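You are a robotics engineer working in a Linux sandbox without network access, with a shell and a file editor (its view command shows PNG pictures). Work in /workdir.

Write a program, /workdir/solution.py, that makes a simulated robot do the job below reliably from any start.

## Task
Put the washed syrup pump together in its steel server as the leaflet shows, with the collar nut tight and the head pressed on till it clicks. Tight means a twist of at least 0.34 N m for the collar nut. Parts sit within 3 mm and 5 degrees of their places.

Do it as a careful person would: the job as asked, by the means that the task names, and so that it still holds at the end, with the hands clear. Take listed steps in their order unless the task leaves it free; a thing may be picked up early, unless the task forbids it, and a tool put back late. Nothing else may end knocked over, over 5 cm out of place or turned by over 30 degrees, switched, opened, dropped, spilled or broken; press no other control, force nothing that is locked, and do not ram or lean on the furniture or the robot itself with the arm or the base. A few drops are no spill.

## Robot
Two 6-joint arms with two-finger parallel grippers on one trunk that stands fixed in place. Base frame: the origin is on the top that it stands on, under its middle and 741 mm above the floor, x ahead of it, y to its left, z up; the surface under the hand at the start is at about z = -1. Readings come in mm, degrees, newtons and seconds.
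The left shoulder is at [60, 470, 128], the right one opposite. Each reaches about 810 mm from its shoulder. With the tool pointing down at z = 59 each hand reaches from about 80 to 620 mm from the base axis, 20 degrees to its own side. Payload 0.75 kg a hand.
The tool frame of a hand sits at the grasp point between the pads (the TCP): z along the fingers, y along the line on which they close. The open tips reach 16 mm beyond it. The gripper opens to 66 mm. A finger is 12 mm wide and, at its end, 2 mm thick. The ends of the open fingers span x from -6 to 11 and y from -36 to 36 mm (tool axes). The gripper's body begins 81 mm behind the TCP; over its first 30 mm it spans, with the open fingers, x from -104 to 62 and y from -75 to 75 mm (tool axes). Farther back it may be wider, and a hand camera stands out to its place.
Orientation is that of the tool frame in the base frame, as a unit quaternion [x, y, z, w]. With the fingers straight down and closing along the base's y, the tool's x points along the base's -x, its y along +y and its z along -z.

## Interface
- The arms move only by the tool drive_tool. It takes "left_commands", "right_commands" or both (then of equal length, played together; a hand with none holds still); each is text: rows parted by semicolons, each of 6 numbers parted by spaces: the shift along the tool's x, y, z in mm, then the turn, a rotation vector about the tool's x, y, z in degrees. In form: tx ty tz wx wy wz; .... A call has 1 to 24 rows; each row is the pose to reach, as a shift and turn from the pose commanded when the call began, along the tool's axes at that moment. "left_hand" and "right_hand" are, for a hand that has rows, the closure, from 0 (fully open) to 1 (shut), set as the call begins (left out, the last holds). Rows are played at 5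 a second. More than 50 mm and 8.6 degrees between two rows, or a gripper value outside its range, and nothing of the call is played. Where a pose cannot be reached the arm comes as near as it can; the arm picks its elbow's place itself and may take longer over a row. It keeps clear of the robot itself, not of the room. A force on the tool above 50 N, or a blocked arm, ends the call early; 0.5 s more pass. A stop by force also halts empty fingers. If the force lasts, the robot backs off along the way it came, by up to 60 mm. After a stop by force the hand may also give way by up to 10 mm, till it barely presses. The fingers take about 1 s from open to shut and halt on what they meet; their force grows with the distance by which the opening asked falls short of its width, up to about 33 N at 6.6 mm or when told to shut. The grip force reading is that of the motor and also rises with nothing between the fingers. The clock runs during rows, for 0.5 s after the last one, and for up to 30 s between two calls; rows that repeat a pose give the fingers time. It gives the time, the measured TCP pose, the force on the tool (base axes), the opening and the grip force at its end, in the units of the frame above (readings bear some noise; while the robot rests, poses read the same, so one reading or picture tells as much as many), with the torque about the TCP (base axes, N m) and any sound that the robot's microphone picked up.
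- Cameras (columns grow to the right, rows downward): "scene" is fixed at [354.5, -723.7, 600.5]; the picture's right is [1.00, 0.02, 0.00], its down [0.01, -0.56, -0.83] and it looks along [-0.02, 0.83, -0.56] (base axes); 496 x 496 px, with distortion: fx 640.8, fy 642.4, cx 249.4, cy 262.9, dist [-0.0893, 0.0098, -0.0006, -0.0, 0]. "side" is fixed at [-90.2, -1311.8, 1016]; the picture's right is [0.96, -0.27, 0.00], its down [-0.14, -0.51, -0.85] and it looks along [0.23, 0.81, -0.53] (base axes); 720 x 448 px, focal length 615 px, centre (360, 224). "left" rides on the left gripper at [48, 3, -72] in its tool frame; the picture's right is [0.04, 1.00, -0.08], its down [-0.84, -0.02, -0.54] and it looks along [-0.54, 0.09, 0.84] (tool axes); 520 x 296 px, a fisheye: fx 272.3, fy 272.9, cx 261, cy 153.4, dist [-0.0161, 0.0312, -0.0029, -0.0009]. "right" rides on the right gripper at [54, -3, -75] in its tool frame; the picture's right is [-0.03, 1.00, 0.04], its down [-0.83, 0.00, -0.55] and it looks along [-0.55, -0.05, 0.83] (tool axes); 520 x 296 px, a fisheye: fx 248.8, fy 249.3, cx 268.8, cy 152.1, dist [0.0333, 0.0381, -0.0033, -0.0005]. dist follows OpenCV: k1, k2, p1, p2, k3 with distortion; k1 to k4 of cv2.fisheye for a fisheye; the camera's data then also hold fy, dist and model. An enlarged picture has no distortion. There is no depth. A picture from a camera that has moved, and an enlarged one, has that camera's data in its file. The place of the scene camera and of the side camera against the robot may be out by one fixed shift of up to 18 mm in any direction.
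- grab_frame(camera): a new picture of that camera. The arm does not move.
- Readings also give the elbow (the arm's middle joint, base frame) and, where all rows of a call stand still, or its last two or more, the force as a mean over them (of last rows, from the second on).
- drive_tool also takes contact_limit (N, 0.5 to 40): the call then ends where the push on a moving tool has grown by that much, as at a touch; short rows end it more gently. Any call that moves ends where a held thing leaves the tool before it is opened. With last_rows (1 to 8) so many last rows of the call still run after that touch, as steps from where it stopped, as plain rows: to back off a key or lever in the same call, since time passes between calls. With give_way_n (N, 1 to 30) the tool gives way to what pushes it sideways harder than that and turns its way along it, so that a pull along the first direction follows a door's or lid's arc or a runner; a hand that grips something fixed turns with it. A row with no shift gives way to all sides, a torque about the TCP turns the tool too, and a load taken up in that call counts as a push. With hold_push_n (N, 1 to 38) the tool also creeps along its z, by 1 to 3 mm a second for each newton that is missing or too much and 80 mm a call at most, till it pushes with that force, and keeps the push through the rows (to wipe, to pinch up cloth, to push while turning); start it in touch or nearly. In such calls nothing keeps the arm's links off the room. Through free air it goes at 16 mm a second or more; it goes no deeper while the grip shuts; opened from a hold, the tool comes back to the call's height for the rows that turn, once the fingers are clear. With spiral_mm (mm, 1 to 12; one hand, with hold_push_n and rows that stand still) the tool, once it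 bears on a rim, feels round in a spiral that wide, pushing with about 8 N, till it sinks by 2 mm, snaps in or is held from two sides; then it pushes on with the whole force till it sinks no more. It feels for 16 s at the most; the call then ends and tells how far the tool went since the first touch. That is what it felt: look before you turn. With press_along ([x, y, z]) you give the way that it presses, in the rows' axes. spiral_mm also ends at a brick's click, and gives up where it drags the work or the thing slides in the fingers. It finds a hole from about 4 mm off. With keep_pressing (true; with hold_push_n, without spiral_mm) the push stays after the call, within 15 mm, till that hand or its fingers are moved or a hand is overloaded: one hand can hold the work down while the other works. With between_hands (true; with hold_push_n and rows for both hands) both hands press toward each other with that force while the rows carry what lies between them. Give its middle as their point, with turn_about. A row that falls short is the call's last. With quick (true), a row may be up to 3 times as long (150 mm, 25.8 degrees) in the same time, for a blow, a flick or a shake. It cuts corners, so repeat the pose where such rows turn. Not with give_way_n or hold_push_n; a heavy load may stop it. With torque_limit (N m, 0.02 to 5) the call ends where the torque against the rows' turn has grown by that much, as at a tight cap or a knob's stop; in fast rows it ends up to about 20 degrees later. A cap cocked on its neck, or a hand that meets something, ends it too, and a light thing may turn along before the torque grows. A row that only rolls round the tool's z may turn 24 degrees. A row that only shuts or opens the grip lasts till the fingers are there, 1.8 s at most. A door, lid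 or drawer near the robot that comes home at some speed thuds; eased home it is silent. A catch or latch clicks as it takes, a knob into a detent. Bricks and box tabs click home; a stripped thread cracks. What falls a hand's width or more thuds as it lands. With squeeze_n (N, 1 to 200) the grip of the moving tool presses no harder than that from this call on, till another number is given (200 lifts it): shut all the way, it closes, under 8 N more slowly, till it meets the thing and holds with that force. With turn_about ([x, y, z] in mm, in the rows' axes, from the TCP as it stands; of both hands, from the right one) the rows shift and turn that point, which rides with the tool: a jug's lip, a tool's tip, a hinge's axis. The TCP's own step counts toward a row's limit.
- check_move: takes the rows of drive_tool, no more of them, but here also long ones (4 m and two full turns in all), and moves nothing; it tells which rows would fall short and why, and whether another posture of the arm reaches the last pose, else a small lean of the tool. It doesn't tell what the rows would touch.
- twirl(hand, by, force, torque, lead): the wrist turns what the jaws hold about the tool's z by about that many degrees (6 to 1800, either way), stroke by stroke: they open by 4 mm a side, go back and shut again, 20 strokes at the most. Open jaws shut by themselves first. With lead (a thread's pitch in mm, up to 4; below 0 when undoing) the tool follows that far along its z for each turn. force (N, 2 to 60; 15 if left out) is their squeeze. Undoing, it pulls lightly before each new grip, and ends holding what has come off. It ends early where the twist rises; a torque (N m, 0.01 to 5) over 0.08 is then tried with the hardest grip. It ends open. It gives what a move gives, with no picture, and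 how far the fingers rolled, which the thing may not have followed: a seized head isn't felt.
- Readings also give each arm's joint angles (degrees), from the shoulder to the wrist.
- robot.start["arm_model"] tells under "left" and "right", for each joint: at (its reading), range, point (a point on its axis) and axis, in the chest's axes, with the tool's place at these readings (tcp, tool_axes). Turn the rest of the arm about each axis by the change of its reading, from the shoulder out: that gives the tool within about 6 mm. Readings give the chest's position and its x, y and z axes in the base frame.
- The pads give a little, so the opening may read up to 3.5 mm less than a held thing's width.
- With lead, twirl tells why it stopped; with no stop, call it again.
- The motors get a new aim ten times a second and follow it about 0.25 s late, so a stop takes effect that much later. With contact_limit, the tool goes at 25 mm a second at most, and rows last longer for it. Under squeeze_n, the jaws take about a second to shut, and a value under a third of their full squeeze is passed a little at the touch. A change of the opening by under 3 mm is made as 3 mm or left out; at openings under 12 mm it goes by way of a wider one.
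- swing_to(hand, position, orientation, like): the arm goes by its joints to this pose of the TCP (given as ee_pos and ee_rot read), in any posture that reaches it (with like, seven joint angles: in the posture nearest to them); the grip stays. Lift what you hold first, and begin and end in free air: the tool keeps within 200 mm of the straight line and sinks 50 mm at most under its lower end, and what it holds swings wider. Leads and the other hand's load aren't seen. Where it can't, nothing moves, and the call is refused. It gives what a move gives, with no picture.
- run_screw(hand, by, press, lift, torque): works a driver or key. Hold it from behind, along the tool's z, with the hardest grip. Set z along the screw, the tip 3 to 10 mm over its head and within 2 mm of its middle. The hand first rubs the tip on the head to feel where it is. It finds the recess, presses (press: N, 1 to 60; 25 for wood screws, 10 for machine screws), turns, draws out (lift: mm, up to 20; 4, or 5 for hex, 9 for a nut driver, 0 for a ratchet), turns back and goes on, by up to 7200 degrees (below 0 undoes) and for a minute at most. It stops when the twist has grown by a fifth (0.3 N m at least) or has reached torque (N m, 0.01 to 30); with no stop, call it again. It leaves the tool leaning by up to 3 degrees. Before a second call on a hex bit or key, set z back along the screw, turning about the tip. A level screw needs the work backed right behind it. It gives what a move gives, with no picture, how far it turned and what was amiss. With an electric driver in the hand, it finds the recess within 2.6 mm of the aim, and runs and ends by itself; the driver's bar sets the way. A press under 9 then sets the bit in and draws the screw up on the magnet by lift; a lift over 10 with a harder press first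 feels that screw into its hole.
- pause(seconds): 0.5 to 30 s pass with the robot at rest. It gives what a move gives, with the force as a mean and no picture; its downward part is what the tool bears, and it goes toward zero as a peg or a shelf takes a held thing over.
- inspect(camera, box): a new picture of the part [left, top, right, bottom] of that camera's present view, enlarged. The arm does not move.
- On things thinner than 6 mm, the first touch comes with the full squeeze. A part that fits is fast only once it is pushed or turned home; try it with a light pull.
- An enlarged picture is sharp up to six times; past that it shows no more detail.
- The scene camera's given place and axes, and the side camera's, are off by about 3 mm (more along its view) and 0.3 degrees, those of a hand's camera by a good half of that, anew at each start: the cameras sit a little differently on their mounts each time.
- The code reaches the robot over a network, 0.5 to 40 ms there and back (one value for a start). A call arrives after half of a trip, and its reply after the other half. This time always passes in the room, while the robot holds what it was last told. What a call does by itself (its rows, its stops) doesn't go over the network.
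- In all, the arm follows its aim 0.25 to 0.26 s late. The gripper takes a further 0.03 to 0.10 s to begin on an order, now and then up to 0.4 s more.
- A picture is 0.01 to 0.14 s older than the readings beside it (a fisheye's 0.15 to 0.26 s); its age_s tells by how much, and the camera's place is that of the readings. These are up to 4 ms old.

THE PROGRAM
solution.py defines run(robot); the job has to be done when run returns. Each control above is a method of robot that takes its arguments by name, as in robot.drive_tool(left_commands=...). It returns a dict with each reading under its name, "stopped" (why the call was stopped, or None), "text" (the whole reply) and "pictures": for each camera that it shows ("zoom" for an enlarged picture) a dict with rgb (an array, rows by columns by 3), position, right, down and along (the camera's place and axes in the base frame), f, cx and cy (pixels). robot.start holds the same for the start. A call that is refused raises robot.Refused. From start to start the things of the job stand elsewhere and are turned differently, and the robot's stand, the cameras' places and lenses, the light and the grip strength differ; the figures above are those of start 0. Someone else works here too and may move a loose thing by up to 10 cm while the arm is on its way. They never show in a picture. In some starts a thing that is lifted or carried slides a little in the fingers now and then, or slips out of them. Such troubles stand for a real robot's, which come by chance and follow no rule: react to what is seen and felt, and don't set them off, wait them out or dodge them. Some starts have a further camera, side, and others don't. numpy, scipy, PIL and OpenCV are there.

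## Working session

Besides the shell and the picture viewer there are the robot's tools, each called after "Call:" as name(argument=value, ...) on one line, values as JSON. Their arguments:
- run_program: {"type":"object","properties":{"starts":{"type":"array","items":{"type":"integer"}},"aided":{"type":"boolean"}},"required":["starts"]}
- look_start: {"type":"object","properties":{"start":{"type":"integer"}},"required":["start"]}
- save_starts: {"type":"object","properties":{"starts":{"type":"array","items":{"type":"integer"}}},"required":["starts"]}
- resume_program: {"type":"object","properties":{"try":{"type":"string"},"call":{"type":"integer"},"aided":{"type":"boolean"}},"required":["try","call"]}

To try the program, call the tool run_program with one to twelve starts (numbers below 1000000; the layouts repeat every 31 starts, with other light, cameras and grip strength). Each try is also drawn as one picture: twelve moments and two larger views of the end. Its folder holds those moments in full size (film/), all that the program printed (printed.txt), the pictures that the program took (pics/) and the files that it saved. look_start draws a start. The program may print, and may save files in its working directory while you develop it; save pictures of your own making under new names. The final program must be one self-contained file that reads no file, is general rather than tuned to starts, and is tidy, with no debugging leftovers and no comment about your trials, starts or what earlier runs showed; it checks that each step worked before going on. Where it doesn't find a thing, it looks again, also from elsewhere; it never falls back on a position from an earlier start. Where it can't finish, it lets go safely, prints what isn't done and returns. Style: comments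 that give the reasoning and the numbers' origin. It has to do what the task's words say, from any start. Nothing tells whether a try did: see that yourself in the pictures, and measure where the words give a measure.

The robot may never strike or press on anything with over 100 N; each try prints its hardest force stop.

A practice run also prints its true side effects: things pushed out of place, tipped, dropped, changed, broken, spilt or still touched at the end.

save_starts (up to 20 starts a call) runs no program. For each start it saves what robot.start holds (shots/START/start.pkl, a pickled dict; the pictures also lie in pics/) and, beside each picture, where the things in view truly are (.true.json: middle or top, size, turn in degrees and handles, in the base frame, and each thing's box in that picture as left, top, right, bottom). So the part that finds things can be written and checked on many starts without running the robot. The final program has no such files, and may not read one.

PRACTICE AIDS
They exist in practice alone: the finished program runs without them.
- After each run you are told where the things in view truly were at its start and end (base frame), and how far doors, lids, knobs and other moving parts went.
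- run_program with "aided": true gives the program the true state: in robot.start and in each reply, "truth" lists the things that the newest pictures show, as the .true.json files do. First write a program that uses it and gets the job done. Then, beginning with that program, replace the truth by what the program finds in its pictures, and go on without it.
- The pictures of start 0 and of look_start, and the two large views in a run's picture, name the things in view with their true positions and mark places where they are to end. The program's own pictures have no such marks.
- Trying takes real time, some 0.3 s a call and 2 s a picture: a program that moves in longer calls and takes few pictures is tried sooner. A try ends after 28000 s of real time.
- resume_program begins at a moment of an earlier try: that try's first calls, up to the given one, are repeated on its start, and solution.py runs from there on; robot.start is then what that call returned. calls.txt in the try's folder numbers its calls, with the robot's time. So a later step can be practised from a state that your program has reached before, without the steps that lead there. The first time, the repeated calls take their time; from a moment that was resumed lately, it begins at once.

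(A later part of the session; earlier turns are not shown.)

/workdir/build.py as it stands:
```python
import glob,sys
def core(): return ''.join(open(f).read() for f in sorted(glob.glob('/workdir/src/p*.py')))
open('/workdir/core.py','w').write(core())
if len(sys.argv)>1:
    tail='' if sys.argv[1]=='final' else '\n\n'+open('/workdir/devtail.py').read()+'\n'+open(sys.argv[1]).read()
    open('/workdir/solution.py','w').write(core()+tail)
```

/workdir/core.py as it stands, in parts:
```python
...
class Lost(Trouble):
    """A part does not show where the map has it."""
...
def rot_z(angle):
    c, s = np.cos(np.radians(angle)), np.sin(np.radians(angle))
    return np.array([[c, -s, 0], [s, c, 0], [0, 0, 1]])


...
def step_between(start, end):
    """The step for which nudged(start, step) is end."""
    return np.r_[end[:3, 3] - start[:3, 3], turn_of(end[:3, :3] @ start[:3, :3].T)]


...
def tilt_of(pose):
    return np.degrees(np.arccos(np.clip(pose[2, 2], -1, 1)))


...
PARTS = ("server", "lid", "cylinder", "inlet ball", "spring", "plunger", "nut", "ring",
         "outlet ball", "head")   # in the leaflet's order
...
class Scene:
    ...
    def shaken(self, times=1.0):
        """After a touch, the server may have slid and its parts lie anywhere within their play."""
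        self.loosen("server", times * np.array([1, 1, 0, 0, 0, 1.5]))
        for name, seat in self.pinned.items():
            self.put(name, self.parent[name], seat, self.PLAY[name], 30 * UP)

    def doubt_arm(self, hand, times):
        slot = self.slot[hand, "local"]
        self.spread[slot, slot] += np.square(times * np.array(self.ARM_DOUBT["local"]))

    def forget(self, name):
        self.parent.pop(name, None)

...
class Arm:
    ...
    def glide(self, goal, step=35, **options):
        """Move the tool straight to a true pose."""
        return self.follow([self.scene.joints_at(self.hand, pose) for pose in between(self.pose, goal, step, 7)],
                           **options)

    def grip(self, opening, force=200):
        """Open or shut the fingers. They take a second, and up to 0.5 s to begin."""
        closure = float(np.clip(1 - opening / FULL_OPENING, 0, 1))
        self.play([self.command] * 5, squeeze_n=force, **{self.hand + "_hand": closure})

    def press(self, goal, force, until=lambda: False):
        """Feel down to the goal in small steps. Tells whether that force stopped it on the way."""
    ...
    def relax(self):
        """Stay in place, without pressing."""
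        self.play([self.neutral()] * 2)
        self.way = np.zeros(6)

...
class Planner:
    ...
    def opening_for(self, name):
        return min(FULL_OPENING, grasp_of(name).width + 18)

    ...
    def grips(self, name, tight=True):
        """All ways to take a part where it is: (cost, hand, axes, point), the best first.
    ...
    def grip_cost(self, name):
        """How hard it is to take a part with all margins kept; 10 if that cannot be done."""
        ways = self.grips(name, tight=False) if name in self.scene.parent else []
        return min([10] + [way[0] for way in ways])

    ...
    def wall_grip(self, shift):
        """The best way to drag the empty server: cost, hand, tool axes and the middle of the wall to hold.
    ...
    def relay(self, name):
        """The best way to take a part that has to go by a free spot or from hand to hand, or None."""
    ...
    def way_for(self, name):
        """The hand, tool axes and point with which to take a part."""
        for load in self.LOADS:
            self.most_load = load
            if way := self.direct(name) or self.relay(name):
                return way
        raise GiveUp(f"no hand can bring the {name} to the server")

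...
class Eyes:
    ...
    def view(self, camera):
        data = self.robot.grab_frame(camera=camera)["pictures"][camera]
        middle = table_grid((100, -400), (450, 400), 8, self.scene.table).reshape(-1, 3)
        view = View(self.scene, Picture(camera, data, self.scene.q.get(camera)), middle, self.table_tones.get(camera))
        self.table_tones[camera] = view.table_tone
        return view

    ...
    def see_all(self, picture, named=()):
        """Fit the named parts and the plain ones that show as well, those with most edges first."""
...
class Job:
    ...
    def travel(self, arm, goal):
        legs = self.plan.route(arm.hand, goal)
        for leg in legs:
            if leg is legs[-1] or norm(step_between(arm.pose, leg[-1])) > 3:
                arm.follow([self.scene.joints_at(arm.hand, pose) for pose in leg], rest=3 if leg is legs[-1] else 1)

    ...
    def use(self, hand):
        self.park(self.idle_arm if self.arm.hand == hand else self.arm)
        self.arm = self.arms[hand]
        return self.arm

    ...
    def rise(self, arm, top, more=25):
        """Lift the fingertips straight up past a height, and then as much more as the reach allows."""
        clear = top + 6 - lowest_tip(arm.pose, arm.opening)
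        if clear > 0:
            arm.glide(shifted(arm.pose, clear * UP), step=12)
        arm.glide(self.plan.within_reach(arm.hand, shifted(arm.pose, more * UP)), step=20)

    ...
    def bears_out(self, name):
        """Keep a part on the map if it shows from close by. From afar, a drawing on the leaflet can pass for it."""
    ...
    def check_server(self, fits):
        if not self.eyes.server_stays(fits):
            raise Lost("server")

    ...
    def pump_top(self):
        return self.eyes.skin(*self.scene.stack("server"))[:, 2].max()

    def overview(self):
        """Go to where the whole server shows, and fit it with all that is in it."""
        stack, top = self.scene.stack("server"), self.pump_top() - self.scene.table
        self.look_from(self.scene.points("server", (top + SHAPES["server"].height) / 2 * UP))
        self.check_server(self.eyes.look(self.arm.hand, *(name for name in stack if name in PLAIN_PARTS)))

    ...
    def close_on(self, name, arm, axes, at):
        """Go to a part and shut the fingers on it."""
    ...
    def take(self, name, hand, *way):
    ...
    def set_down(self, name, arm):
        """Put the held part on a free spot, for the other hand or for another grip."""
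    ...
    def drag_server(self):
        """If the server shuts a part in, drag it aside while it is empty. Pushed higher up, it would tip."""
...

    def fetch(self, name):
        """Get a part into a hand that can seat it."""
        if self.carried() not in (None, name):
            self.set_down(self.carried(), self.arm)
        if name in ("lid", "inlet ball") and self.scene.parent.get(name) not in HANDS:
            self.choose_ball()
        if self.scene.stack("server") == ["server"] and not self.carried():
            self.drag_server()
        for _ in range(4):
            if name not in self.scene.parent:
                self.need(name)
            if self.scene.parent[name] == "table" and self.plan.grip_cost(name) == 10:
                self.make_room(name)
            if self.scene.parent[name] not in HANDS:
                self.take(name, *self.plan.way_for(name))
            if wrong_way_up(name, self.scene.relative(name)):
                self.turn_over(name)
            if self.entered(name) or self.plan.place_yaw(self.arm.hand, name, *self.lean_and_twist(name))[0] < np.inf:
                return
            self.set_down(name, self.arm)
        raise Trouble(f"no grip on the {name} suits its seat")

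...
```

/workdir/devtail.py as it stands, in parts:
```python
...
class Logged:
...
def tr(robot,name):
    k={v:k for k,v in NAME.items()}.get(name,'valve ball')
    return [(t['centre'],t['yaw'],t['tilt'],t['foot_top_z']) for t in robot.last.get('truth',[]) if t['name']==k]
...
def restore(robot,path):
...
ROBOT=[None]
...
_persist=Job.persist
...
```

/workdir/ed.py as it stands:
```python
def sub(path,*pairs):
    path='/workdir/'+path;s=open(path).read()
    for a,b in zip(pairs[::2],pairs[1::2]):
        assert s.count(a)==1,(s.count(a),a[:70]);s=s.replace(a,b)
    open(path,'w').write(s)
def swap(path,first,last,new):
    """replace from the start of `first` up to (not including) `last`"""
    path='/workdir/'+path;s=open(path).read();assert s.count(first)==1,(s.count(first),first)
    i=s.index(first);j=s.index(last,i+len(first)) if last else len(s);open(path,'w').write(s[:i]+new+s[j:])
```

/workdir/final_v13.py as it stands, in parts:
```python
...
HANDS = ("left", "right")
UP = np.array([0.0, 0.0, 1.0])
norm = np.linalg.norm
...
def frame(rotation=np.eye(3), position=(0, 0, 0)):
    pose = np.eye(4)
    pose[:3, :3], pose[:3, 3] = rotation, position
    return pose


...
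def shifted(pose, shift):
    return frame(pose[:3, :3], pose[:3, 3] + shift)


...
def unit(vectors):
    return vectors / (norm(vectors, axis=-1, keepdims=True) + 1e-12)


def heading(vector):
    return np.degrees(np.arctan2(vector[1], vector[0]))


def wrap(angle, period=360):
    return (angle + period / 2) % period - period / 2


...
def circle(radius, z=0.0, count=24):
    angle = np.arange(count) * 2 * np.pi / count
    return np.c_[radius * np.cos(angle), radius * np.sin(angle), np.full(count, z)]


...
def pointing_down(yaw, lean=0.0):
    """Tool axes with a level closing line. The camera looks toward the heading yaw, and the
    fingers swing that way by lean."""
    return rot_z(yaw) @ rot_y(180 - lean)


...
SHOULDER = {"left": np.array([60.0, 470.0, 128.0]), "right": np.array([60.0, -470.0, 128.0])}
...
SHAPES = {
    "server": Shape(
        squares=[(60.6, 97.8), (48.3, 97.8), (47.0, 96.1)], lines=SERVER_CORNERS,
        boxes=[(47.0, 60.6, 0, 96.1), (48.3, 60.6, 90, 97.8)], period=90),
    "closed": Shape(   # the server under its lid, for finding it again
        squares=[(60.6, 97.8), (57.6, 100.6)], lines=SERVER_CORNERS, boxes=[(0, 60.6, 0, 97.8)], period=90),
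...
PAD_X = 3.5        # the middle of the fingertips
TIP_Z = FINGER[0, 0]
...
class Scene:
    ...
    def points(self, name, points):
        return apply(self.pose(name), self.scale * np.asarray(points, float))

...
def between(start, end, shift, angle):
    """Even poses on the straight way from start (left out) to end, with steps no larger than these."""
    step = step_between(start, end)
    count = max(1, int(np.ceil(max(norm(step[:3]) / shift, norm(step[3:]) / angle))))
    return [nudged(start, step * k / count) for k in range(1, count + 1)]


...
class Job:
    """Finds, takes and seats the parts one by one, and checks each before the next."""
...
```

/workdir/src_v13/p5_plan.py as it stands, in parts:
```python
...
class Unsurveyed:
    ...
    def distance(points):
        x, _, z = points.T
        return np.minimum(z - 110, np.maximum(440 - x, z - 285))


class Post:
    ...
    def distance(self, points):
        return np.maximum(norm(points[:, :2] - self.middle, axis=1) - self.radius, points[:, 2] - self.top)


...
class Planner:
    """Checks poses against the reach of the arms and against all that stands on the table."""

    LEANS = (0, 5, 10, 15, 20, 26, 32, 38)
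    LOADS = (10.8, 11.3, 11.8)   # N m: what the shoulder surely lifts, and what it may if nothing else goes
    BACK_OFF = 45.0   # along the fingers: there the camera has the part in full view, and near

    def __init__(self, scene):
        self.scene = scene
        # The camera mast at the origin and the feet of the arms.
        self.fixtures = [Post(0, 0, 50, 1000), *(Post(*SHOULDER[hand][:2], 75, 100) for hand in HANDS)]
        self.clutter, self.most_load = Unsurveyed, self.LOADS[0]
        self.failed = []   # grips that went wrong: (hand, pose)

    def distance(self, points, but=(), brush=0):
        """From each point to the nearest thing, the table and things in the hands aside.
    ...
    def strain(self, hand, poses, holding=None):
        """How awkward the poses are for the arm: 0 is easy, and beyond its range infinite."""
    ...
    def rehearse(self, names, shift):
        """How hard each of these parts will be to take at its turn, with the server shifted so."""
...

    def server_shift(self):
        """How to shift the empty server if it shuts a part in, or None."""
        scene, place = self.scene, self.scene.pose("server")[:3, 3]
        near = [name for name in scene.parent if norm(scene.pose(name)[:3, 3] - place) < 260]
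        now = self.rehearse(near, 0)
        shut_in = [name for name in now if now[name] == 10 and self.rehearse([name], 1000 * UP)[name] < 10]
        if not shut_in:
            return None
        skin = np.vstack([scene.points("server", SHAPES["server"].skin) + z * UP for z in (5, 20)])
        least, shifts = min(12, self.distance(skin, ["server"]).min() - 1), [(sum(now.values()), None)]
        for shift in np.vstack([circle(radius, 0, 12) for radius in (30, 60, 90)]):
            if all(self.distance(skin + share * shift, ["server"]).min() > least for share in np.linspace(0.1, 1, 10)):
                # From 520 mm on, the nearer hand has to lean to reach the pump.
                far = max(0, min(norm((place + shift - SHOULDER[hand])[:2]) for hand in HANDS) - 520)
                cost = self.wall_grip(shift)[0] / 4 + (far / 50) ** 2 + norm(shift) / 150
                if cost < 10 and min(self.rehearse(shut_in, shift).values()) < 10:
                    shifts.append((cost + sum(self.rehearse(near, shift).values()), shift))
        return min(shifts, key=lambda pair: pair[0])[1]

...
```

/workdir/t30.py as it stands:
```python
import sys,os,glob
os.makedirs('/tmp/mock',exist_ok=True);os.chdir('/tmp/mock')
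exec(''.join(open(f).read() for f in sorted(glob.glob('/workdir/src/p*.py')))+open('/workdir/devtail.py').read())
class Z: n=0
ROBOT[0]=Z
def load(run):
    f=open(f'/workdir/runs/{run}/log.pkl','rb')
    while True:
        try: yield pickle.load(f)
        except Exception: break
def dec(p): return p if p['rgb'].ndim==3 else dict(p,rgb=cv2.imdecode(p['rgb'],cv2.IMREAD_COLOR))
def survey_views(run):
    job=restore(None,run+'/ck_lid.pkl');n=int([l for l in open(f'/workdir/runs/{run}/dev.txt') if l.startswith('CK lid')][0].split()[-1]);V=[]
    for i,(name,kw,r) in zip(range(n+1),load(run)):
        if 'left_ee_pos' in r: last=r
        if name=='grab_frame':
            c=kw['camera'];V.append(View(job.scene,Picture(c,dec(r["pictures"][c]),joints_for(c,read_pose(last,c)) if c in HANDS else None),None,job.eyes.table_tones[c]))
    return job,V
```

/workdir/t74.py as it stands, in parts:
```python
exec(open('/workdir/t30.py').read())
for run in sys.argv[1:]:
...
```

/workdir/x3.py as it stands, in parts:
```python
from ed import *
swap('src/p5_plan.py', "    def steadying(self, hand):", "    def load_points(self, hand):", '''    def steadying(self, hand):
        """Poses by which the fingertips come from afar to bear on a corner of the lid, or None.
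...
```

View /workdir/m.png

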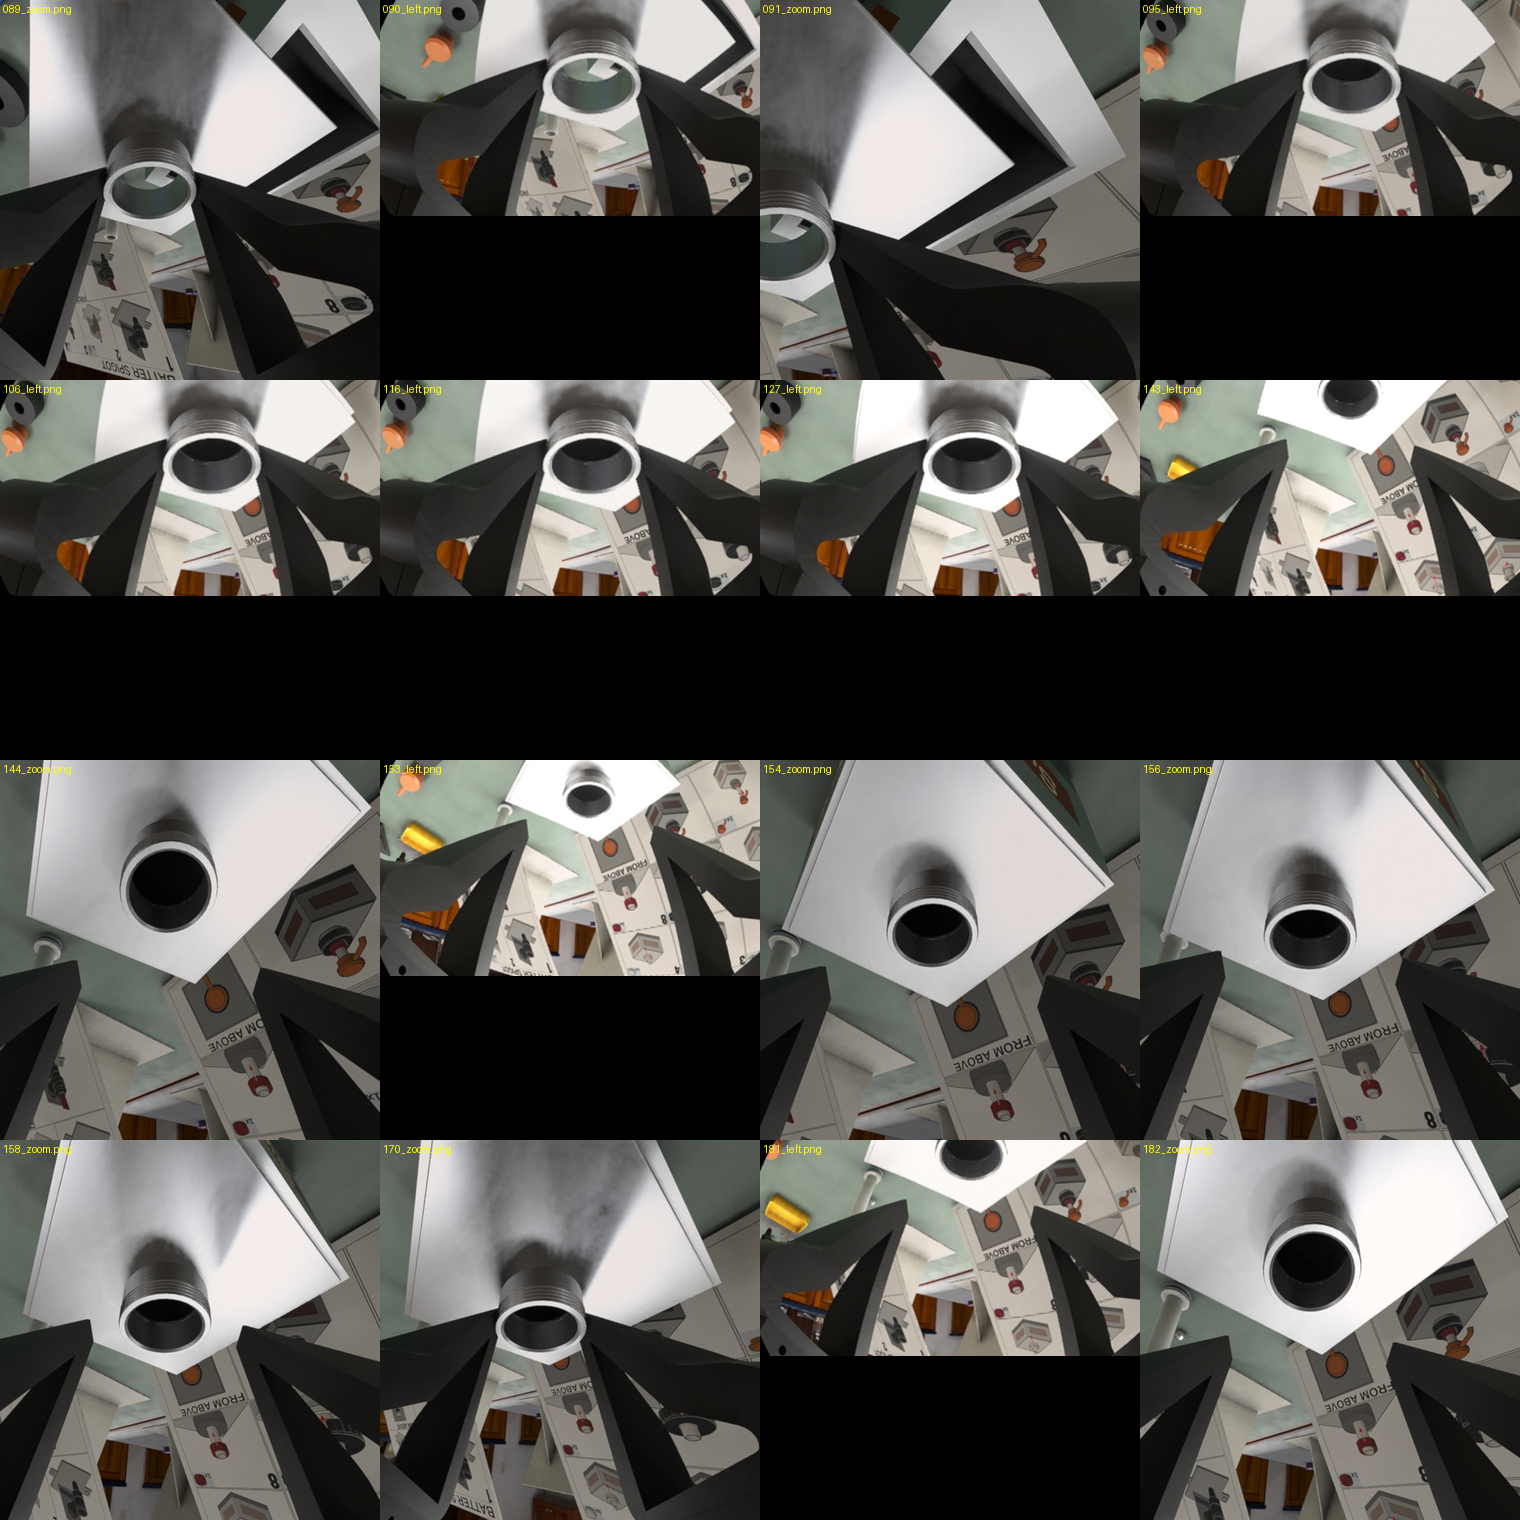

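```bash
cd /workdir
python3 - <<'E'
from ed import *
swap('src/p5_plan.py','    def server_shift(self):','        return min(shifts, key=lambda pair: pair[0])[1]','''    def tool_against(self, way, axes, gap=0.0):
        """The tool's pose with its fingertips this far from the server, about to push it that way.

        They bear 40 mm up, on a wall or astride a corner, so that it neither tips nor turns.
        """
        pose = self.scene.pose("server")
        askew = np.radians(abs(wrap(heading(way) - heading(pose[:, 0]), 90)))
        reach = (self.scene.scale * SHAPES["server"].girth - self.STRADDLE / 2 * np.sin(askew)) / np.cos(askew)
        return frame(axes, pose[:3, 3] - (reach + gap) * unit(way) + 40 * UP - axes @ (PAD_X, 0, TIP_Z))

    def wall_push(self, shift):
        """The best way to push the closed server: cost, hand and tool axes."""
        ways, stack = [(np.inf, None, None)], self.scene.stack("server")
        for hand, side, lean in itertools.product(HANDS, (1, -1), range(25, 61, 5)):
            axes = pointing_down(heading(side * shift), side * lean)
            start, end = self.tool_against(shift, axes, 15), self.tool_against(shift, axes, -norm(shift))
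            poses = [shifted(start, -self.BACK_OFF * axes[:, 2]), start, *between(start, end, 20, 7)]
            cost = self.strain(hand, poses) + lean / 60
            if cost < np.inf:
                room = min(self.room(hand, start, self.STRADDLE) - 5,
                           *(self.room(hand, pose, self.STRADDLE, stack) for pose in poses))
                ways.append((cost + 10 / room if room > 5 else np.inf, hand, axes))
        return min(ways, key=lambda way: way[0])

    def server_shift(self):
        """How to shift the server if it shuts a part in, or None."""
        scene, stack, pose = self.scene, self.scene.stack("server"), self.scene.pose("server")
        near = [name for name in scene.parent if name not in stack and norm((scene.pose(name) - pose)[:3, 3]) < 260]
        now = self.rehearse(near, 0)
        shut_in = [name for name in now if now[name] == 10 and self.rehearse([name], 1000 * UP)[name] < 10]
        if not shut_in:
            return None
        skin = np.vstack([scene.points("server", SHAPES["server"].skin) + z * UP for z in (5, 20)])
        least, shifts = min(12, self.distance(skin, stack).min() - 1), [(sum(now.values()), None)]
        means, directions = (self.wall_push, 8) if "lid" in stack else (self.wall_grip, 12)
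        for shift in np.vstack([circle(radius, 0, directions) for radius in (25, 45, 70, 95)]) @ pose[:3, :3].T:
            if all(self.distance(skin + share * shift, stack).min() > least for share in np.linspace(0.1, 1, 10)):
                # From 520 mm on, the nearer hand has to lean to reach the pump.
                far = max(0, min(norm((pose[:3, 3] + shift - SHOULDER[hand])[:2]) for hand in HANDS) - 520)
                cost = means(shift)[0] / 4 + (far / 50) ** 2 + norm(shift) / 150
                if cost < 10 and min(self.rehearse(shut_in, shift).values()) < 10:
                    shifts.append((cost + sum(self.rehearse(near, shift).values()), shift))
        return min(shifts, key=lambda pair: pair[0])[1]''')
sub('src/p5_plan.py','''    BACK_OFF = 45.0   # along the fingers: there the camera has the part in full view, and near
''','''    BACK_OFF = 45.0   # along the fingers: there the camera has the part in full view, and near
    STRADDLE = 44.0   # opening of the fingers that push the server
''')
E
cat ed.py; grep -n "drag_server" src/*.py devtail.py; sed -n '/def server_shift/,/def place_yaw/p' src/p5_plan.py | tail -8
```

```text
def sub(path,*pairs):
    path='/workdir/'+path;s=open(path).read()
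    for a,b in zip(pairs[::2],pairs[1::2]):
        assert s.count(a)==1,(s.count(a),a[:70]);s=s.replace(a,b)
    open(path,'w').write(s)
def swap(path,first,last,new):
    """replace from the start of `first` up to (not including) `last`"""
    path='/workdir/'+path;s=open(path).read();assert s.count(first)==1,(s.count(first),first)
    i=s.index(first);j=s.index(last,i+len(first)) if last else len(s);open(path,'w').write(s[:i]+new+s[j:])
src/p7_job.py:279:    def drag_server(self):
src/p7_job.py:314:            self.drag_server()
devtail.py:119:for _n in('make_room','drag_server','set_down','find','enter','press_on_top','fetch','seat','overview'): _trace(Job,_n,lambda s,a,r:'' if r is None else r)
                # From 520 mm on, the nearer hand has to lean to reach the pump.
                far = max(0, min(norm((pose[:3, 3] + shift - SHOULDER[hand])[:2]) for hand in HANDS) - 520)
                cost = means(shift)[0] / 4 + (far / 50) ** 2 + norm(shift) / 150
                if cost < 10 and min(self.rehearse(shut_in, shift).values()) < 10:
                    shifts.append((cost + sum(self.rehearse(near, shift).values()), shift))
        return min(shifts, key=lambda pair: pair[0])[1]        return min(shifts, key=lambda pair: pair[0])[1]

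    def place_yaw(self, hand, name, lean, twist):
```

```bash
cd /workdir && python3 - <<'E'
from ed import *
sub('src/p5_plan.py','''[1]        return min(shifts, key=lambda pair: pair[0])[1]''','[1]')
swap('src/p7_job.py','    def drag_server(self):','    def fetch(self, name):','''    def drag_server(self, shift):
        _, hand, *way = self.plan.wall_grip(shift)
        arm = self.use(hand)
        self.close_on("server", arm, *way)
        start = arm.pose
        arm.glide(shifted(start, shift), step=4, free=False)
        arm.press(shifted(arm.pose, -10 * UP), 5)
        arm.relax()
        self.scene.slid((arm.pose - start)[:3, 3])
        arm.grip(self.plan.opening_for("server"))
        self.rise(arm, self.pump_top())

    def push_server(self, shift):
        _, hand, axes = self.plan.wall_push(shift)
        plan, arm = self.plan, self.use(hand)

        def goal(gap, back=0.0):
            return shifted(plan.tool_against(shift, axes, gap), -back * axes[:, 2])

        arm.grip(plan.STRADDLE)
        self.travel(arm, goal(15, plan.BACK_OFF))
        self.check_server(self.eyes.see_all(self.eyes.view(hand).picture, ["server"]))
        arm.glide(goal(12), step=15)
        arm.glide(goal(-norm(shift)), step=4, free=False)
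        arm.relax()
        self.scene.slid((arm.pose - goal(0))[:3, 3])
        arm.glide(goal(15, plan.BACK_OFF), step=10, free=False)

    def shift_server(self):
        """Move the server aside if it shuts a part in. Once closed it is pushed; dragged by its lid, it would tip."""
        shift = self.plan.server_shift()
        if shift is not None:
            move = self.push_server if "lid" in self.scene.stack("server") else self.drag_server
            move(shift)
            self.overview()

    def make_room(self, name):
        """Free a part that is hemmed in, by putting its neighbour elsewhere or shifting the server."""
        if not self.bears_out(name):
            raise Lost(name)
        blocker = self.plan.blocker(name)
        way = blocker and self.plan.relay(blocker)
        if way:
            self.take(blocker, *way)
            self.set_down(blocker, self.arm)
        else:
            self.shift_server()

''')
sub('src/p7_job.py','''            self.drag_server()
''','''            self.shift_server()   # while it is open, it can go any way
''')
sub('src/p3_filter.py','''    def doubt_arm(self, hand, times):''','''    def slid(self, shift):
        """The server has roughly followed this shift of a hand."""
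        self.nominal["server"] = shifted(self.nominal["server"], shift * (1, 1, 0))
        self.shaken(4)

    def doubt_arm(self, hand, times):''')
sub('devtail.py',"'drag_server',","'drag_server','push_server',")
E
python3 build.py; awk 'length>120' core.py
cat > t75.py <<'E'
# co-worker moves, offline: is there a way for the part?
exec(open('/workdir/t30.py').read())
dlog=lambda *a:None
rng=np.random.default_rng(int(sys.argv[1]));runs=sorted(os.path.basename(r) for r in glob.glob('/workdir/runs/06[01]_*'))
t0=time.time()
while time.time()-t0<float(sys.argv[2]):
    run=runs[rng.integers(len(runs))];name=PARTS[1:][rng.integers(9)]
    job=restore(None,f"{run}/ck_{name.replace(' ','')}.pkl");sc,pl=job.scene,job.plan
    if name not in sc.parent: continue
    old=sc.nominal[name]
    for _ in range(50):
        d=rot_z(rng.uniform(0,360))@(rng.uniform(40,100),0,0);sc.nominal[name]=shifted(old,d)
        sk=job.eyes.skin(name);p=sc.pose(name)[:3,3]
        if pl.distance(np.vstack([sk+4*UP,p+4*UP]),(name,)).min()>10 and sk[:,0].min()>50: break
    else: continue
    t=time.time();c=pl.grip_cost(name);note=''
    if c==10:
        b=pl.blocker(name)
        if b and pl.relay(b): note='blocker '+b;sc.forget(b)
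        else:
            tight=bool(pl.grips(name));s=pl.server_shift();note=f'tight {tight} shift {s}'
            if s is not None: sc.slid(s)
    try: w=pl.way_for(name)[0]
    except GiveUp: w='NONE'
    print(run,name.replace(' ',''),*p[:2].round(),f'c {c:.1f}',w,note,'srv',(p-sc.pose('server')[:3,3])[:2].round(),'reach',round(min(norm((p-SHOULDER[h])[:2]) for h in HANDS)),'t',round(time.time()-t),flush=True)
E
export OMP_NUM_THREADS=1 OPENBLAS_NUM_THREADS=1; (timeout 570 python3 t75.py 1 500 > /tmp/cw1.txt 2>&1 & timeout 570 python3 t75.py 2 500 > /tmp/cw2.txt 2>&1; wait); cat /tmp/cw1.txt /tmp/cw2.txt | wc -l; cat /tmp/cw1.txt /tmp/cw2.txt | grep -E "c 10|NONE|Error"
```

```text
233
060_start316 outletball 543.0 -117.0 c 10.0 right tight True shift [  5.16 -24.46   0.  ] srv [116. 109.] reach 598 t 25
061_start327 cylinder 577.0 -97.0 c 10.0 NONE tight False shift None srv [ 139. -171.] reach 638 t 36
060_start317 ring 517.0 -332.0 c 10.0 right tight True shift None srv [  59. -309.] reach 477 t 21
```

```bash
cd /workdir && cat > e19.py <<'E'
def forced(job):
    sc,pl=job.scene,job.plan;stack=sc.stack('server');pose=sc.pose('server')
    skin=np.vstack([sc.points("server", SHAPES["server"].skin) + z * UP for z in (5, 20)]);least=min(12,pl.distance(skin,stack).min()-1)
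    ok=[s for s in circle(45,0,8)@pose[:3,:3].T if all(pl.distance(skin+k*s,stack).min()>least for k in np.linspace(.1,1,10)) and pl.wall_push(s)[0]<40
        and min(norm((pose[:3,3]+s-SHOULDER[h])[:2]) for h in HANDS)<max(540,min(norm((pose[:3,3]-SHOULDER[h])[:2]) for h in HANDS)+5)]
    if not ok: print('no push');return
    s=ok[sc.random.integers(len(ok))];job.overview();a=tr(ROBOT[0],'server');w=pl.wall_push(s);n=ROBOT[0].n
    job.push_server(s);e=sc.pose('server');job.overview()
    print('PUSH',n,len(ok),s[:2].round(),w[1],round(180-tilt_of(w[2])),[t[:3] for t in a+tr(ROBOT[0],'server')],'corr',step_between(e,sc.pose('server'))[[0,1,5]].round(1))
_p2=Job.persist
def p2(self,step,name=None):
    if name=='lid': self.nat=norm(self.scene.pose('head')[:2,3]-(473,-254))<25
    if name in('cylinder','spring','ring','head') and not self.nat: _persist(self,forced,self)
    _p2(self,step,name)
Job.persist=p2
_run=run
def run(robot): _run(Logged(robot))
E
python3 build.py e19.py
```

```text
(no output)
```

Call:
run_program(starts=[28,344,347,52], aided=true)

```text
start 28: the program ran to its end; ended at 1168 s after 846 calls; force stops 0; side effects: none; picture: runs/064_start28/film.png
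truly, at the start (base frame, mm): syrup server middle [379.0, -85.0, 45.0], turned 6.0 degrees; server lid middle [322.0, 79.0, 11.0], turned -91.0 degrees; pump cylinder middle [277.0, -329.0, 46.0], turned -17.0 degrees; valve ball middle [189.0, 15.0, 2.0], turned -10.0 degrees; pump spring middle [419.0, 44.0, 17.0], turned -38.0 degrees; pump plunger middle [188.0, 85.0, 47.0], turned 180.0 degrees; portion ring middle [470.0, -33.0, 3.0], turned 46.0 degrees; valve ball middle [208.0, -156.0, 2.0], turned -163.0 degrees; collar nut middle [142.0, -41.0, 7.0], turned -32.0 degrees; pump head middle [473.0, -254.0, 10.0], turned 147.0 degrees; ball rest middle [275.0, -110.0, 0.0], turned -91.0 degrees; letter tile middle [358.0, 244.0, 3.0], turned -44.0 degrees; letter tile middle [238.0, 284.0, 3.0], turned -86.0 degrees; leaflet middle [635.0, 11.0, 133.0], turned -89.0 degrees; scrap tray middle [315.0, -458.0, 7.0], turned -31.0 degrees; letter tile middle [191.0, 340.0, 3.0], turned 28.0 degrees
truly, at the end (base frame, mm): syrup server middle [381.0, -130.0, 45.0], turned 5.0 degrees; server lid middle [380.0, -129.0, 101.0], turned -85.0 degrees; pump cylinder middle [380.0, -129.0, 75.0], turned 2.0 degrees; valve ball middle [380.0, -129.0, 173.0], turned -39.0 degrees; pump spring middle [380.0, -128.0, 58.0], turned -52.0 degrees; pump plunger middle [380.0, -129.0, 131.0], turned 153.0 degrees; portion ring middle [380.0, -129.0, 136.0], turned 48.0 degrees; collar nut middle [380.0, -129.0, 118.0], turned 12.0 degrees; pump head middle [379.0, -105.0, 183.0], turned -178.0 degrees; scrap tray middle [315.0, -458.0, 7.0], turned -31.0 degrees; letter board middle [330.0, 671.0, 4.0], turned -79.0 degrees; letter tile middle [255.0, 420.0, 3.0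], turned -51.0 degrees; leaflet middle [547.0, -554.0, 133.0], turned -80.0 degrees; letter tile middle [399.0, 454.0, 3.0], turned -105.0 degrees; letter tile middle [307.0, 379.0, 3.0], turned -47.0 degrees; letter tile middle [382.0, 349.0, 3.0], turned -3.0 degrees
Trying again: the nut is not where it was.
#364 None TROUBLE the nut is not where it was
The nut is tight: the twist reads 0.55 N m.
DONE calls 841 cpu 233 z 87.8 off [-0.48  0.84] tilt 0.3 yaw -2.6
The head has clicked on, and the pump is together.

start 344: the program ran to its end; ended at 1394 s after 982 calls; force stops 0; side effects: none; picture: runs/064_start344/film.png
truly, at the start (base frame, mm): syrup server middle [407.0, -51.0, 44.0], turned -80.0 degrees; server lid middle [373.0, 96.0, 10.0], turned -76.0 degrees; pump cylinder middle [353.0, -237.0, 45.0], turned -154.0 degrees; valve ball middle [539.0, -107.0, 1.0], turned 84.0 degrees; pump spring middle [445.0, 238.0, 16.0], turned 17.0 degrees; pump plunger middle [235.0, -153.0, 46.0], turned 123.0 degrees; portion ring middle [422.0, -210.0, 1.0], turned -88.0 degrees; valve ball middle [290.0, -244.0, 1.0], turned 97.0 degrees; collar nut middle [175.0, -18.0, 6.0], turned 17.0 degrees; pump head middle [115.0, -205.0, 9.0], turned -51.0 degrees; ball rest middle [290.0, -85.0, -2.0], turned 110.0 degrees; letter tile middle [322.0, 276.0, 2.0], turned -111.0 degrees; letter tile middle [210.0, 273.0, 2.0], turned -109.0 degrees; letter tile middle [424.0, 310.0, 2.0], turned 53.0 degrees; letter tile middle [373.0, 364.0, 2.0], turned -109.0 degrees; scrap tray middle [302.0, -449.0, 6.0], turned -112.0 degrees
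truly, at the end (base frame, mm): syrup server middle [405.0, 17.0, 44.0], turned -84.0 degrees; server lid middle [405.0, 17.0, 101.0], turned -84.0 degrees; pump cylinder middle [405.0, 18.0, 74.0], turned -150.0 degrees; valve ball middle [405.0, 18.0, 174.0], turned 69.0 degrees; pump spring middle [404.0, 17.0, 57.0], turned -98.0 degrees; pump plunger middle [405.0, 18.0, 131.0], turned 104.0 degrees; portion ring middle [406.0, 18.0, 136.0], turned -108.0 degrees; valve ball middle [405.0, 18.0, 35.0], turned -106.0 degrees; collar nut middle [405.0, 17.0, 118.0], turned 106.0 degrees; pump head middle [408.0, -7.0, 183.0], turned 5.0 degrees; scrap tray middle [302.0, -449.0, 6.0], turned -112.0 degrees; letter board middle [383.0, 672.0, 3.0], turned -103.0 degrees; letter tile middle [295.0, 424.0, 2.0], turned -77.0 degrees; letter tile middle [410.0, 421.0, 2.0], turned -66.0 degrees; letter tile middle [209.0, 368.0, 2.0], turned -20.0 degrees; letter tile middle [373.0, 364.0, 2.0], turned -109.0 degrees
PUSH 172 1 [  8. -44.] left 25 [([407.0, -51.0, 44.0], -80.0, 0), ([416.0, -97.0, 44.0], -80.0, 0)] corr [-2.2 -6.7  0.9]
no push
Trying again: the nut is not where it was.
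#473 None TROUBLE the nut is not where it was
The nut is tight: the twist reads 0.52 N m.
no push
PUSH 859 2 [-5. 45.] right 25 [([409.0, -26.0, 44.0], -84.0, 0), ([405.0, 17.0, 44.0], -84.0, 0)] corr [-3.   5.  -0.5]
DONE calls 977 cpu 179 z 88.2 off [1.04 0.9 ] tilt 0.4 yaw 0.0
The head has clicked on, and the pump is together.

start 347: the program ran to its end; ended at 1279 s after 901 calls; force stops 0; side effects: none; picture: runs/064_start347/film.png
truly, at the start (base frame, mm): syrup server middle [416.0, -204.0, 43.0], turned -78.0 degrees; server lid middle [285.0, 200.0, 9.0], turned -1.0 degrees; pump cylinder middle [439.0, -37.0, 44.0], turned -106.0 degrees; valve ball middle [284.0, -303.0, 1.0], turned -89.0 degrees; pump spring middle [456.0, 229.0, 16.0], turned 146.0 degrees; pump plunger middle [226.0, 48.0, 45.0], turned 72.0 degrees; portion ring middle [224.0, -265.0, 1.0], turned -176.0 degrees; valve ball middle [501.0, -94.0, 1.0], turned 75.0 degrees; collar nut middle [391.0, -353.0, 5.0], turned -83.0 degrees; pump head middle [324.0, 63.0, 9.0], turned -164.0 degrees; letter tile middle [419.0, 458.0, 2.0], turned -54.0 degrees; letter tile middle [324.0, 466.0, 2.0], turned -77.0 degrees; letter tile middle [357.0, 396.0, 2.0], turned 28.0 degrees; scrap tray middle [298.0, -401.0, 5.0], turned -62.0 degrees; letter tile middle [442.0, 356.0, 2.0], turned -82.0 degrees; letter tile middle [253.0, 419.0, 2.0], turned -35.0 degrees
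truly, at the end (base frame, mm): syrup server middle [471.0, -188.0, 43.0], turned -85.0 degrees; server lid middle [470.0, -188.0, 98.0], turned -85.0 degrees; pump cylinder middle [470.0, -187.0, 72.0], turned -118.0 degrees; valve ball middle [471.0, -187.0, 169.0], turned -16.0 degrees; pump spring middle [470.0, -187.0, 56.0], turned 40.0 degrees; pump plunger middle [471.0, -187.0, 128.0], turned 39.0 degrees; portion ring middle [471.0, -187.0, 132.0], turned 167.0 degrees; collar nut middle [470.0, -188.0, 114.0], turned 105.0 degrees; pump head middle [469.0, -163.0, 179.0], turned -175.0 degrees; letter tile middle [324.0, 466.0, 2.0], turned -77.0 degrees; letter tile middle [210.0, 465.0, 2.0], turned -129.0 degrees; letter tile middle [253.0, 419.0, 2.0], turned -35.0 degrees; letter board middle [352.0, 703.0, 2.0], turned -89.0 degrees; scrap tray middle [298.0, -401.0, 5.0], turned -62.0 degrees; letter tile middle [419.0, 458.0, 2.0], turned -54.0 degrees; leaflet middle [554.0, -539.0, 128.0], turned -90.0 degrees
PUSH 149 1 [44.  9.] right 25 [([416.0, -204.0, 43.0], -78.0, 0), ([465.0, -194.0, 43.0], -78.0, 0)] corr [5.6 0.7 0. ]
no push
The nut is tight: the twist reads 0.58 N m.
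no push
no push
DONE calls 895 cpu 185 z 87.9 off [0.86 0.93] tilt 0.3 yaw 0.1
The head has clicked on, and the pump is together.

start 52: the program ran to its end; ended at 1213 s after 852 calls; force stops 0; side effects: none; picture: runs/064_start52/film.png
truly, at the start (base frame, mm): syrup server middle [372.0, 17.0, 44.0], turned -96.0 degrees; server lid middle [300.0, 177.0, 11.0], turned -80.0 degrees; pump cylinder middle [506.0, 116.0, 45.0], turned 169.0 degrees; valve ball middle [234.0, 279.0, 3.0], turned -100.0 degrees; pump spring middle [438.0, 163.0, 18.0], turned -38.0 degrees; pump plunger middle [523.0, 35.0, 46.0], turned -150.0 degrees; portion ring middle [447.0, -147.0, 3.0], turned -65.0 degrees; valve ball middle [332.0, -175.0, 3.0], turned -86.0 degrees; collar nut middle [405.0, -217.0, 8.0], turned -71.0 degrees; pump head middle [245.0, -177.0, 11.0], turned -1.0 degrees; ball rest middle [264.0, 45.0, 1.0], turned -97.0 degrees; scrap tray middle [282.0, -356.0, 8.0], turned -134.0 degrees; leaflet middle [671.0, 139.0, 128.0], turned -91.0 degrees; letter tile middle [199.0, 361.0, 4.0], turned -48.0 degrees; letter tile middle [311.0, 399.0, 4.0], turned -99.0 degrees; letter tile middle [385.0, 416.0, 4.0], turned -8.0 degrees
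truly, at the end (base frame, mm): syrup server middle [366.0, -46.0, 44.0], turned -97.0 degrees; server lid middle [366.0, -46.0, 99.0], turned -97.0 degrees; pump cylinder middle [366.0, -45.0, 73.0], turned 146.0 degrees; pump spring middle [368.0, -45.0, 57.0], turned -63.0 degrees; pump plunger middle [366.0, -45.0, 127.0], turned -168.0 degrees; portion ring middle [366.0, -46.0, 132.0], turned -148.0 degrees; collar nut middle [366.0, -46.0, 114.0], turned -60.0 degrees; pump head middle [364.0, -69.0, 177.0], turned -6.0 degrees; letter tile middle [216.0, 562.0, 4.0], turned -68.0 degrees; letter tile middle [320.0, 484.0, 4.0], turned -107.0 degrees; letter tile middle [396.0, 496.0, 4.0], turned -139.0 degrees; letter tile middle [208.0, 440.0, 4.0], turned 37.0 degrees; letter tile middle [311.0, 399.0, 4.0], turned -99.0 degrees; letter tile middle [385.0, 416.0, 4.0], turned -8.0 degrees; letter board middle [355.0, 768.0, 5.0], turned -94.0 degrees; scrap tray middle [282.0, -356.0, 8.0], turned -134.0 degrees
PUSH 130 2 [ -5. -45.] left 25 [([372.0, 17.0, 44.0], -96.0, 0), ([369.0, -19.0, 44.0], -95.0, 0)] corr [-7.3 -5.6  0.8]
PUSH 246 2 [ -4. -45.] left 25 [([369.0, -19.0, 44.0], -95.0, 0), ([367.0, -55.0, 44.0], -95.0, 0)] corr [-9.  -4.8  0.5]
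The nut is tight: the twist reads 0.55 N m.
PUSH 641 1 [ -6. -45.] left 25 [([365.0, -51.0, 44.0], -98.0, 0), ([361.0, -84.0, 44.0], -97.0, 0)] corr [-9.8 -3.2  0.5]
PUSH 760 3 [ 5. 45.] right 25 [([361.0, -84.0, 44.0], -97.0, 0), ([366.0, -46.0, 44.0], -97.0, 0)] corr [-3.4  4.7 -0.1]
DONE calls 847 cpu 133 z 88.5 off [ 0.91 -0.32] tilt 0.7 yaw 1.2
The head has clicked on, and the pump is together.
```

```bash
cd /workdir && cat > t76.py <<'E'
exec(open('/workdir/t30.py').read())
dlog=lambda *a:None
job=restore(None,'064_start28/ck_ring.pkl');sc,pl=job.scene,job.plan
d=np.array([381,-140,0])-np.array([381,-130,0]);sc.nominal['server']=shifted(sc.nominal['server'],d)@frame(rot_z(-3));sc.nominal['ring']=shifted(sc.nominal['ring'],(5,-77,0))
print(sc.pose('server')[:3,3],sc.pose('ring')[:3,3],pl.grip_cost('ring'),len(pl.grips('ring')));s=pl.server_shift();print(s,s is not None and pl.wall_push(s)[:2])
for s in circle(45,0,8)@sc.pose('server')[:3,:3].T: print(s,pl.wall_push(s)[:2],pl.rehearse(['ring','head'],s))
E
sed -e 's/d=rot_z(rng.uniform(0,360))@(rng.uniform(40,100),0,0);/d=(sc.pose("server")[:3,3]+rot_z(rng.uniform(0,360))@(rng.uniform(70,120),0,0)-P0)*(1,1,0);/' -e 's/    old=sc.nominal\[name\]/    old=sc.nominal[name];P0=sc.pose(name)[:3,3]/' -e 's/PARTS\[1:\]\[rng.integers(9)\]/PARTS[2:][rng.integers(8)]/' -e 's/min()>10/min()>6/' t75.py > t77.py
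export OMP_NUM_THREADS=1 OPENBLAS_NUM_THREADS=1; (timeout 570 python3 t77.py 1 480 > /tmp/cw1.txt 2>&1 & (python3 t76.py; timeout 500 python3 t77.py 2 400 > /tmp/cw2.txt 2>&1); wait); cat /tmp/cw1.txt /tmp/cw2.txt | wc -l; cat /tmp/cw1.txt /tmp/cw2.txt | grep -E "c 10|NONE|Error"
```

```text
[ 380.97 -137.19   -4.42] [ 475.3  -109.07   -4.42] 10 2
None False
[44.97  1.57  0.  ] (np.float64(2.4996000146653166), 'right') {'ring': 10, 'head': np.float64(4.261524074447432)}
[30.69 32.91  0.  ] (inf, None) {'ring': 10, 'head': np.float64(4.261524074447432)}
[-1.57 44.97  0.  ] (np.float64(2.556351841537561), 'right') {'ring': 10, 'head': np.float64(2.8829217359528796)}
[-32.91  30.69   0.  ] (inf, None) {'ring': np.float64(1.9269247994991061), 'head': np.float64(2.149960344836251)}
[-44.97  -1.57   0.  ] (inf, None) {'ring': np.float64(1.0889190323220865), 'head': np.float64(4.261524074447432)}
[-30.69 -32.91   0.  ] (inf, None) {'ring': np.float64(1.6259340307101415), 'head': 10}
[  1.57 -44.97   0.  ] (np.float64(2.46910498235436), 'left') {'ring': 10, 'head': 10}
[ 32.91 -30.69   0.  ] (inf, None) {'ring': 10, 'head': 10}
120
061_start325 outletball 444.0 177.0 c 10.0 left tight True shift [-17.12 -93.44   0.  ] srv [93. 76.] reach 483 t 48
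060_start312 plunger 527.0 -317.0 c 10.0 right tight True shift None srv [ 68. -75.] reach 491 t 24
060_start312 head 477.0 -350.0 c 10.0 right tight True shift None srv [  17. -108.] reach 433 t 16
061_start326 inletball 480.0 15.0 c 10.0 NONE tight False shift None srv [ 88. -20.] reach 619 t 62
060_start316 spring 480.0 -283.0 c 10.0 NONE tight False shift None srv [ 58. -81.] reach 460 t 71
061_start327 outletball 533.0 87.0 c 10.0 NONE tight False shift None srv [91. 15.] reach 608 t 57
060_start315 outletball 234.0 -490.0 c 10.0 right tight True shift None srv [-11. -99.] reach 175 t 23
060_start316 nut 436.0 -297.0 c 10.0 right tight True shift [68.5  14.41  0.  ] srv [ -54. -110.] reach 414 t 28
060_start316 head 509.0 -139.0 c 10.0 right tight False shift [  9.18 -44.05   0.  ] srv [ 78. 106.] reach 557 t 14
060_start313 inletball 479.0 -11.0 c 10.0 NONE tight False shift None srv [70. 40.] reach 621 t 73
060_start316 inletball 533.0 -187.0 c 10.0 right tight True shift None srv [111.  14.] reach 551 t 28
061_start327 outletball 514.0 103.0 c 10.0 left tight False shift [  0.41 -95.     0.  ] srv [ 73. 126.] reach 584 t 26
061_start323 nut 511.0 -71.0 c 10.0 right tight False shift [51.96 79.53  0.  ] srv [  21. -145.] reach 602 t 48
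060_start310 ring 298.0 -296.0 c 10.0 right tight True shift [-68.72  13.33   0.  ] srv [154. -92.] reach 295 t 53
061_start324 nut 518.0 92.0 c 10.0 left tight False shift [-14.57 -93.88   0.  ] srv [113. 125.] reach 594 t 33
061_start321 nut 501.0 -48.0 c 10.0 NONE tight False shift None srv [86. 49.] reach 610 t 54
060_start314 spring 545.0 255.0 c 10.0 left tight False shift [15.35 68.3   0.  ] srv [  60. -135.] reach 530 t 24
```

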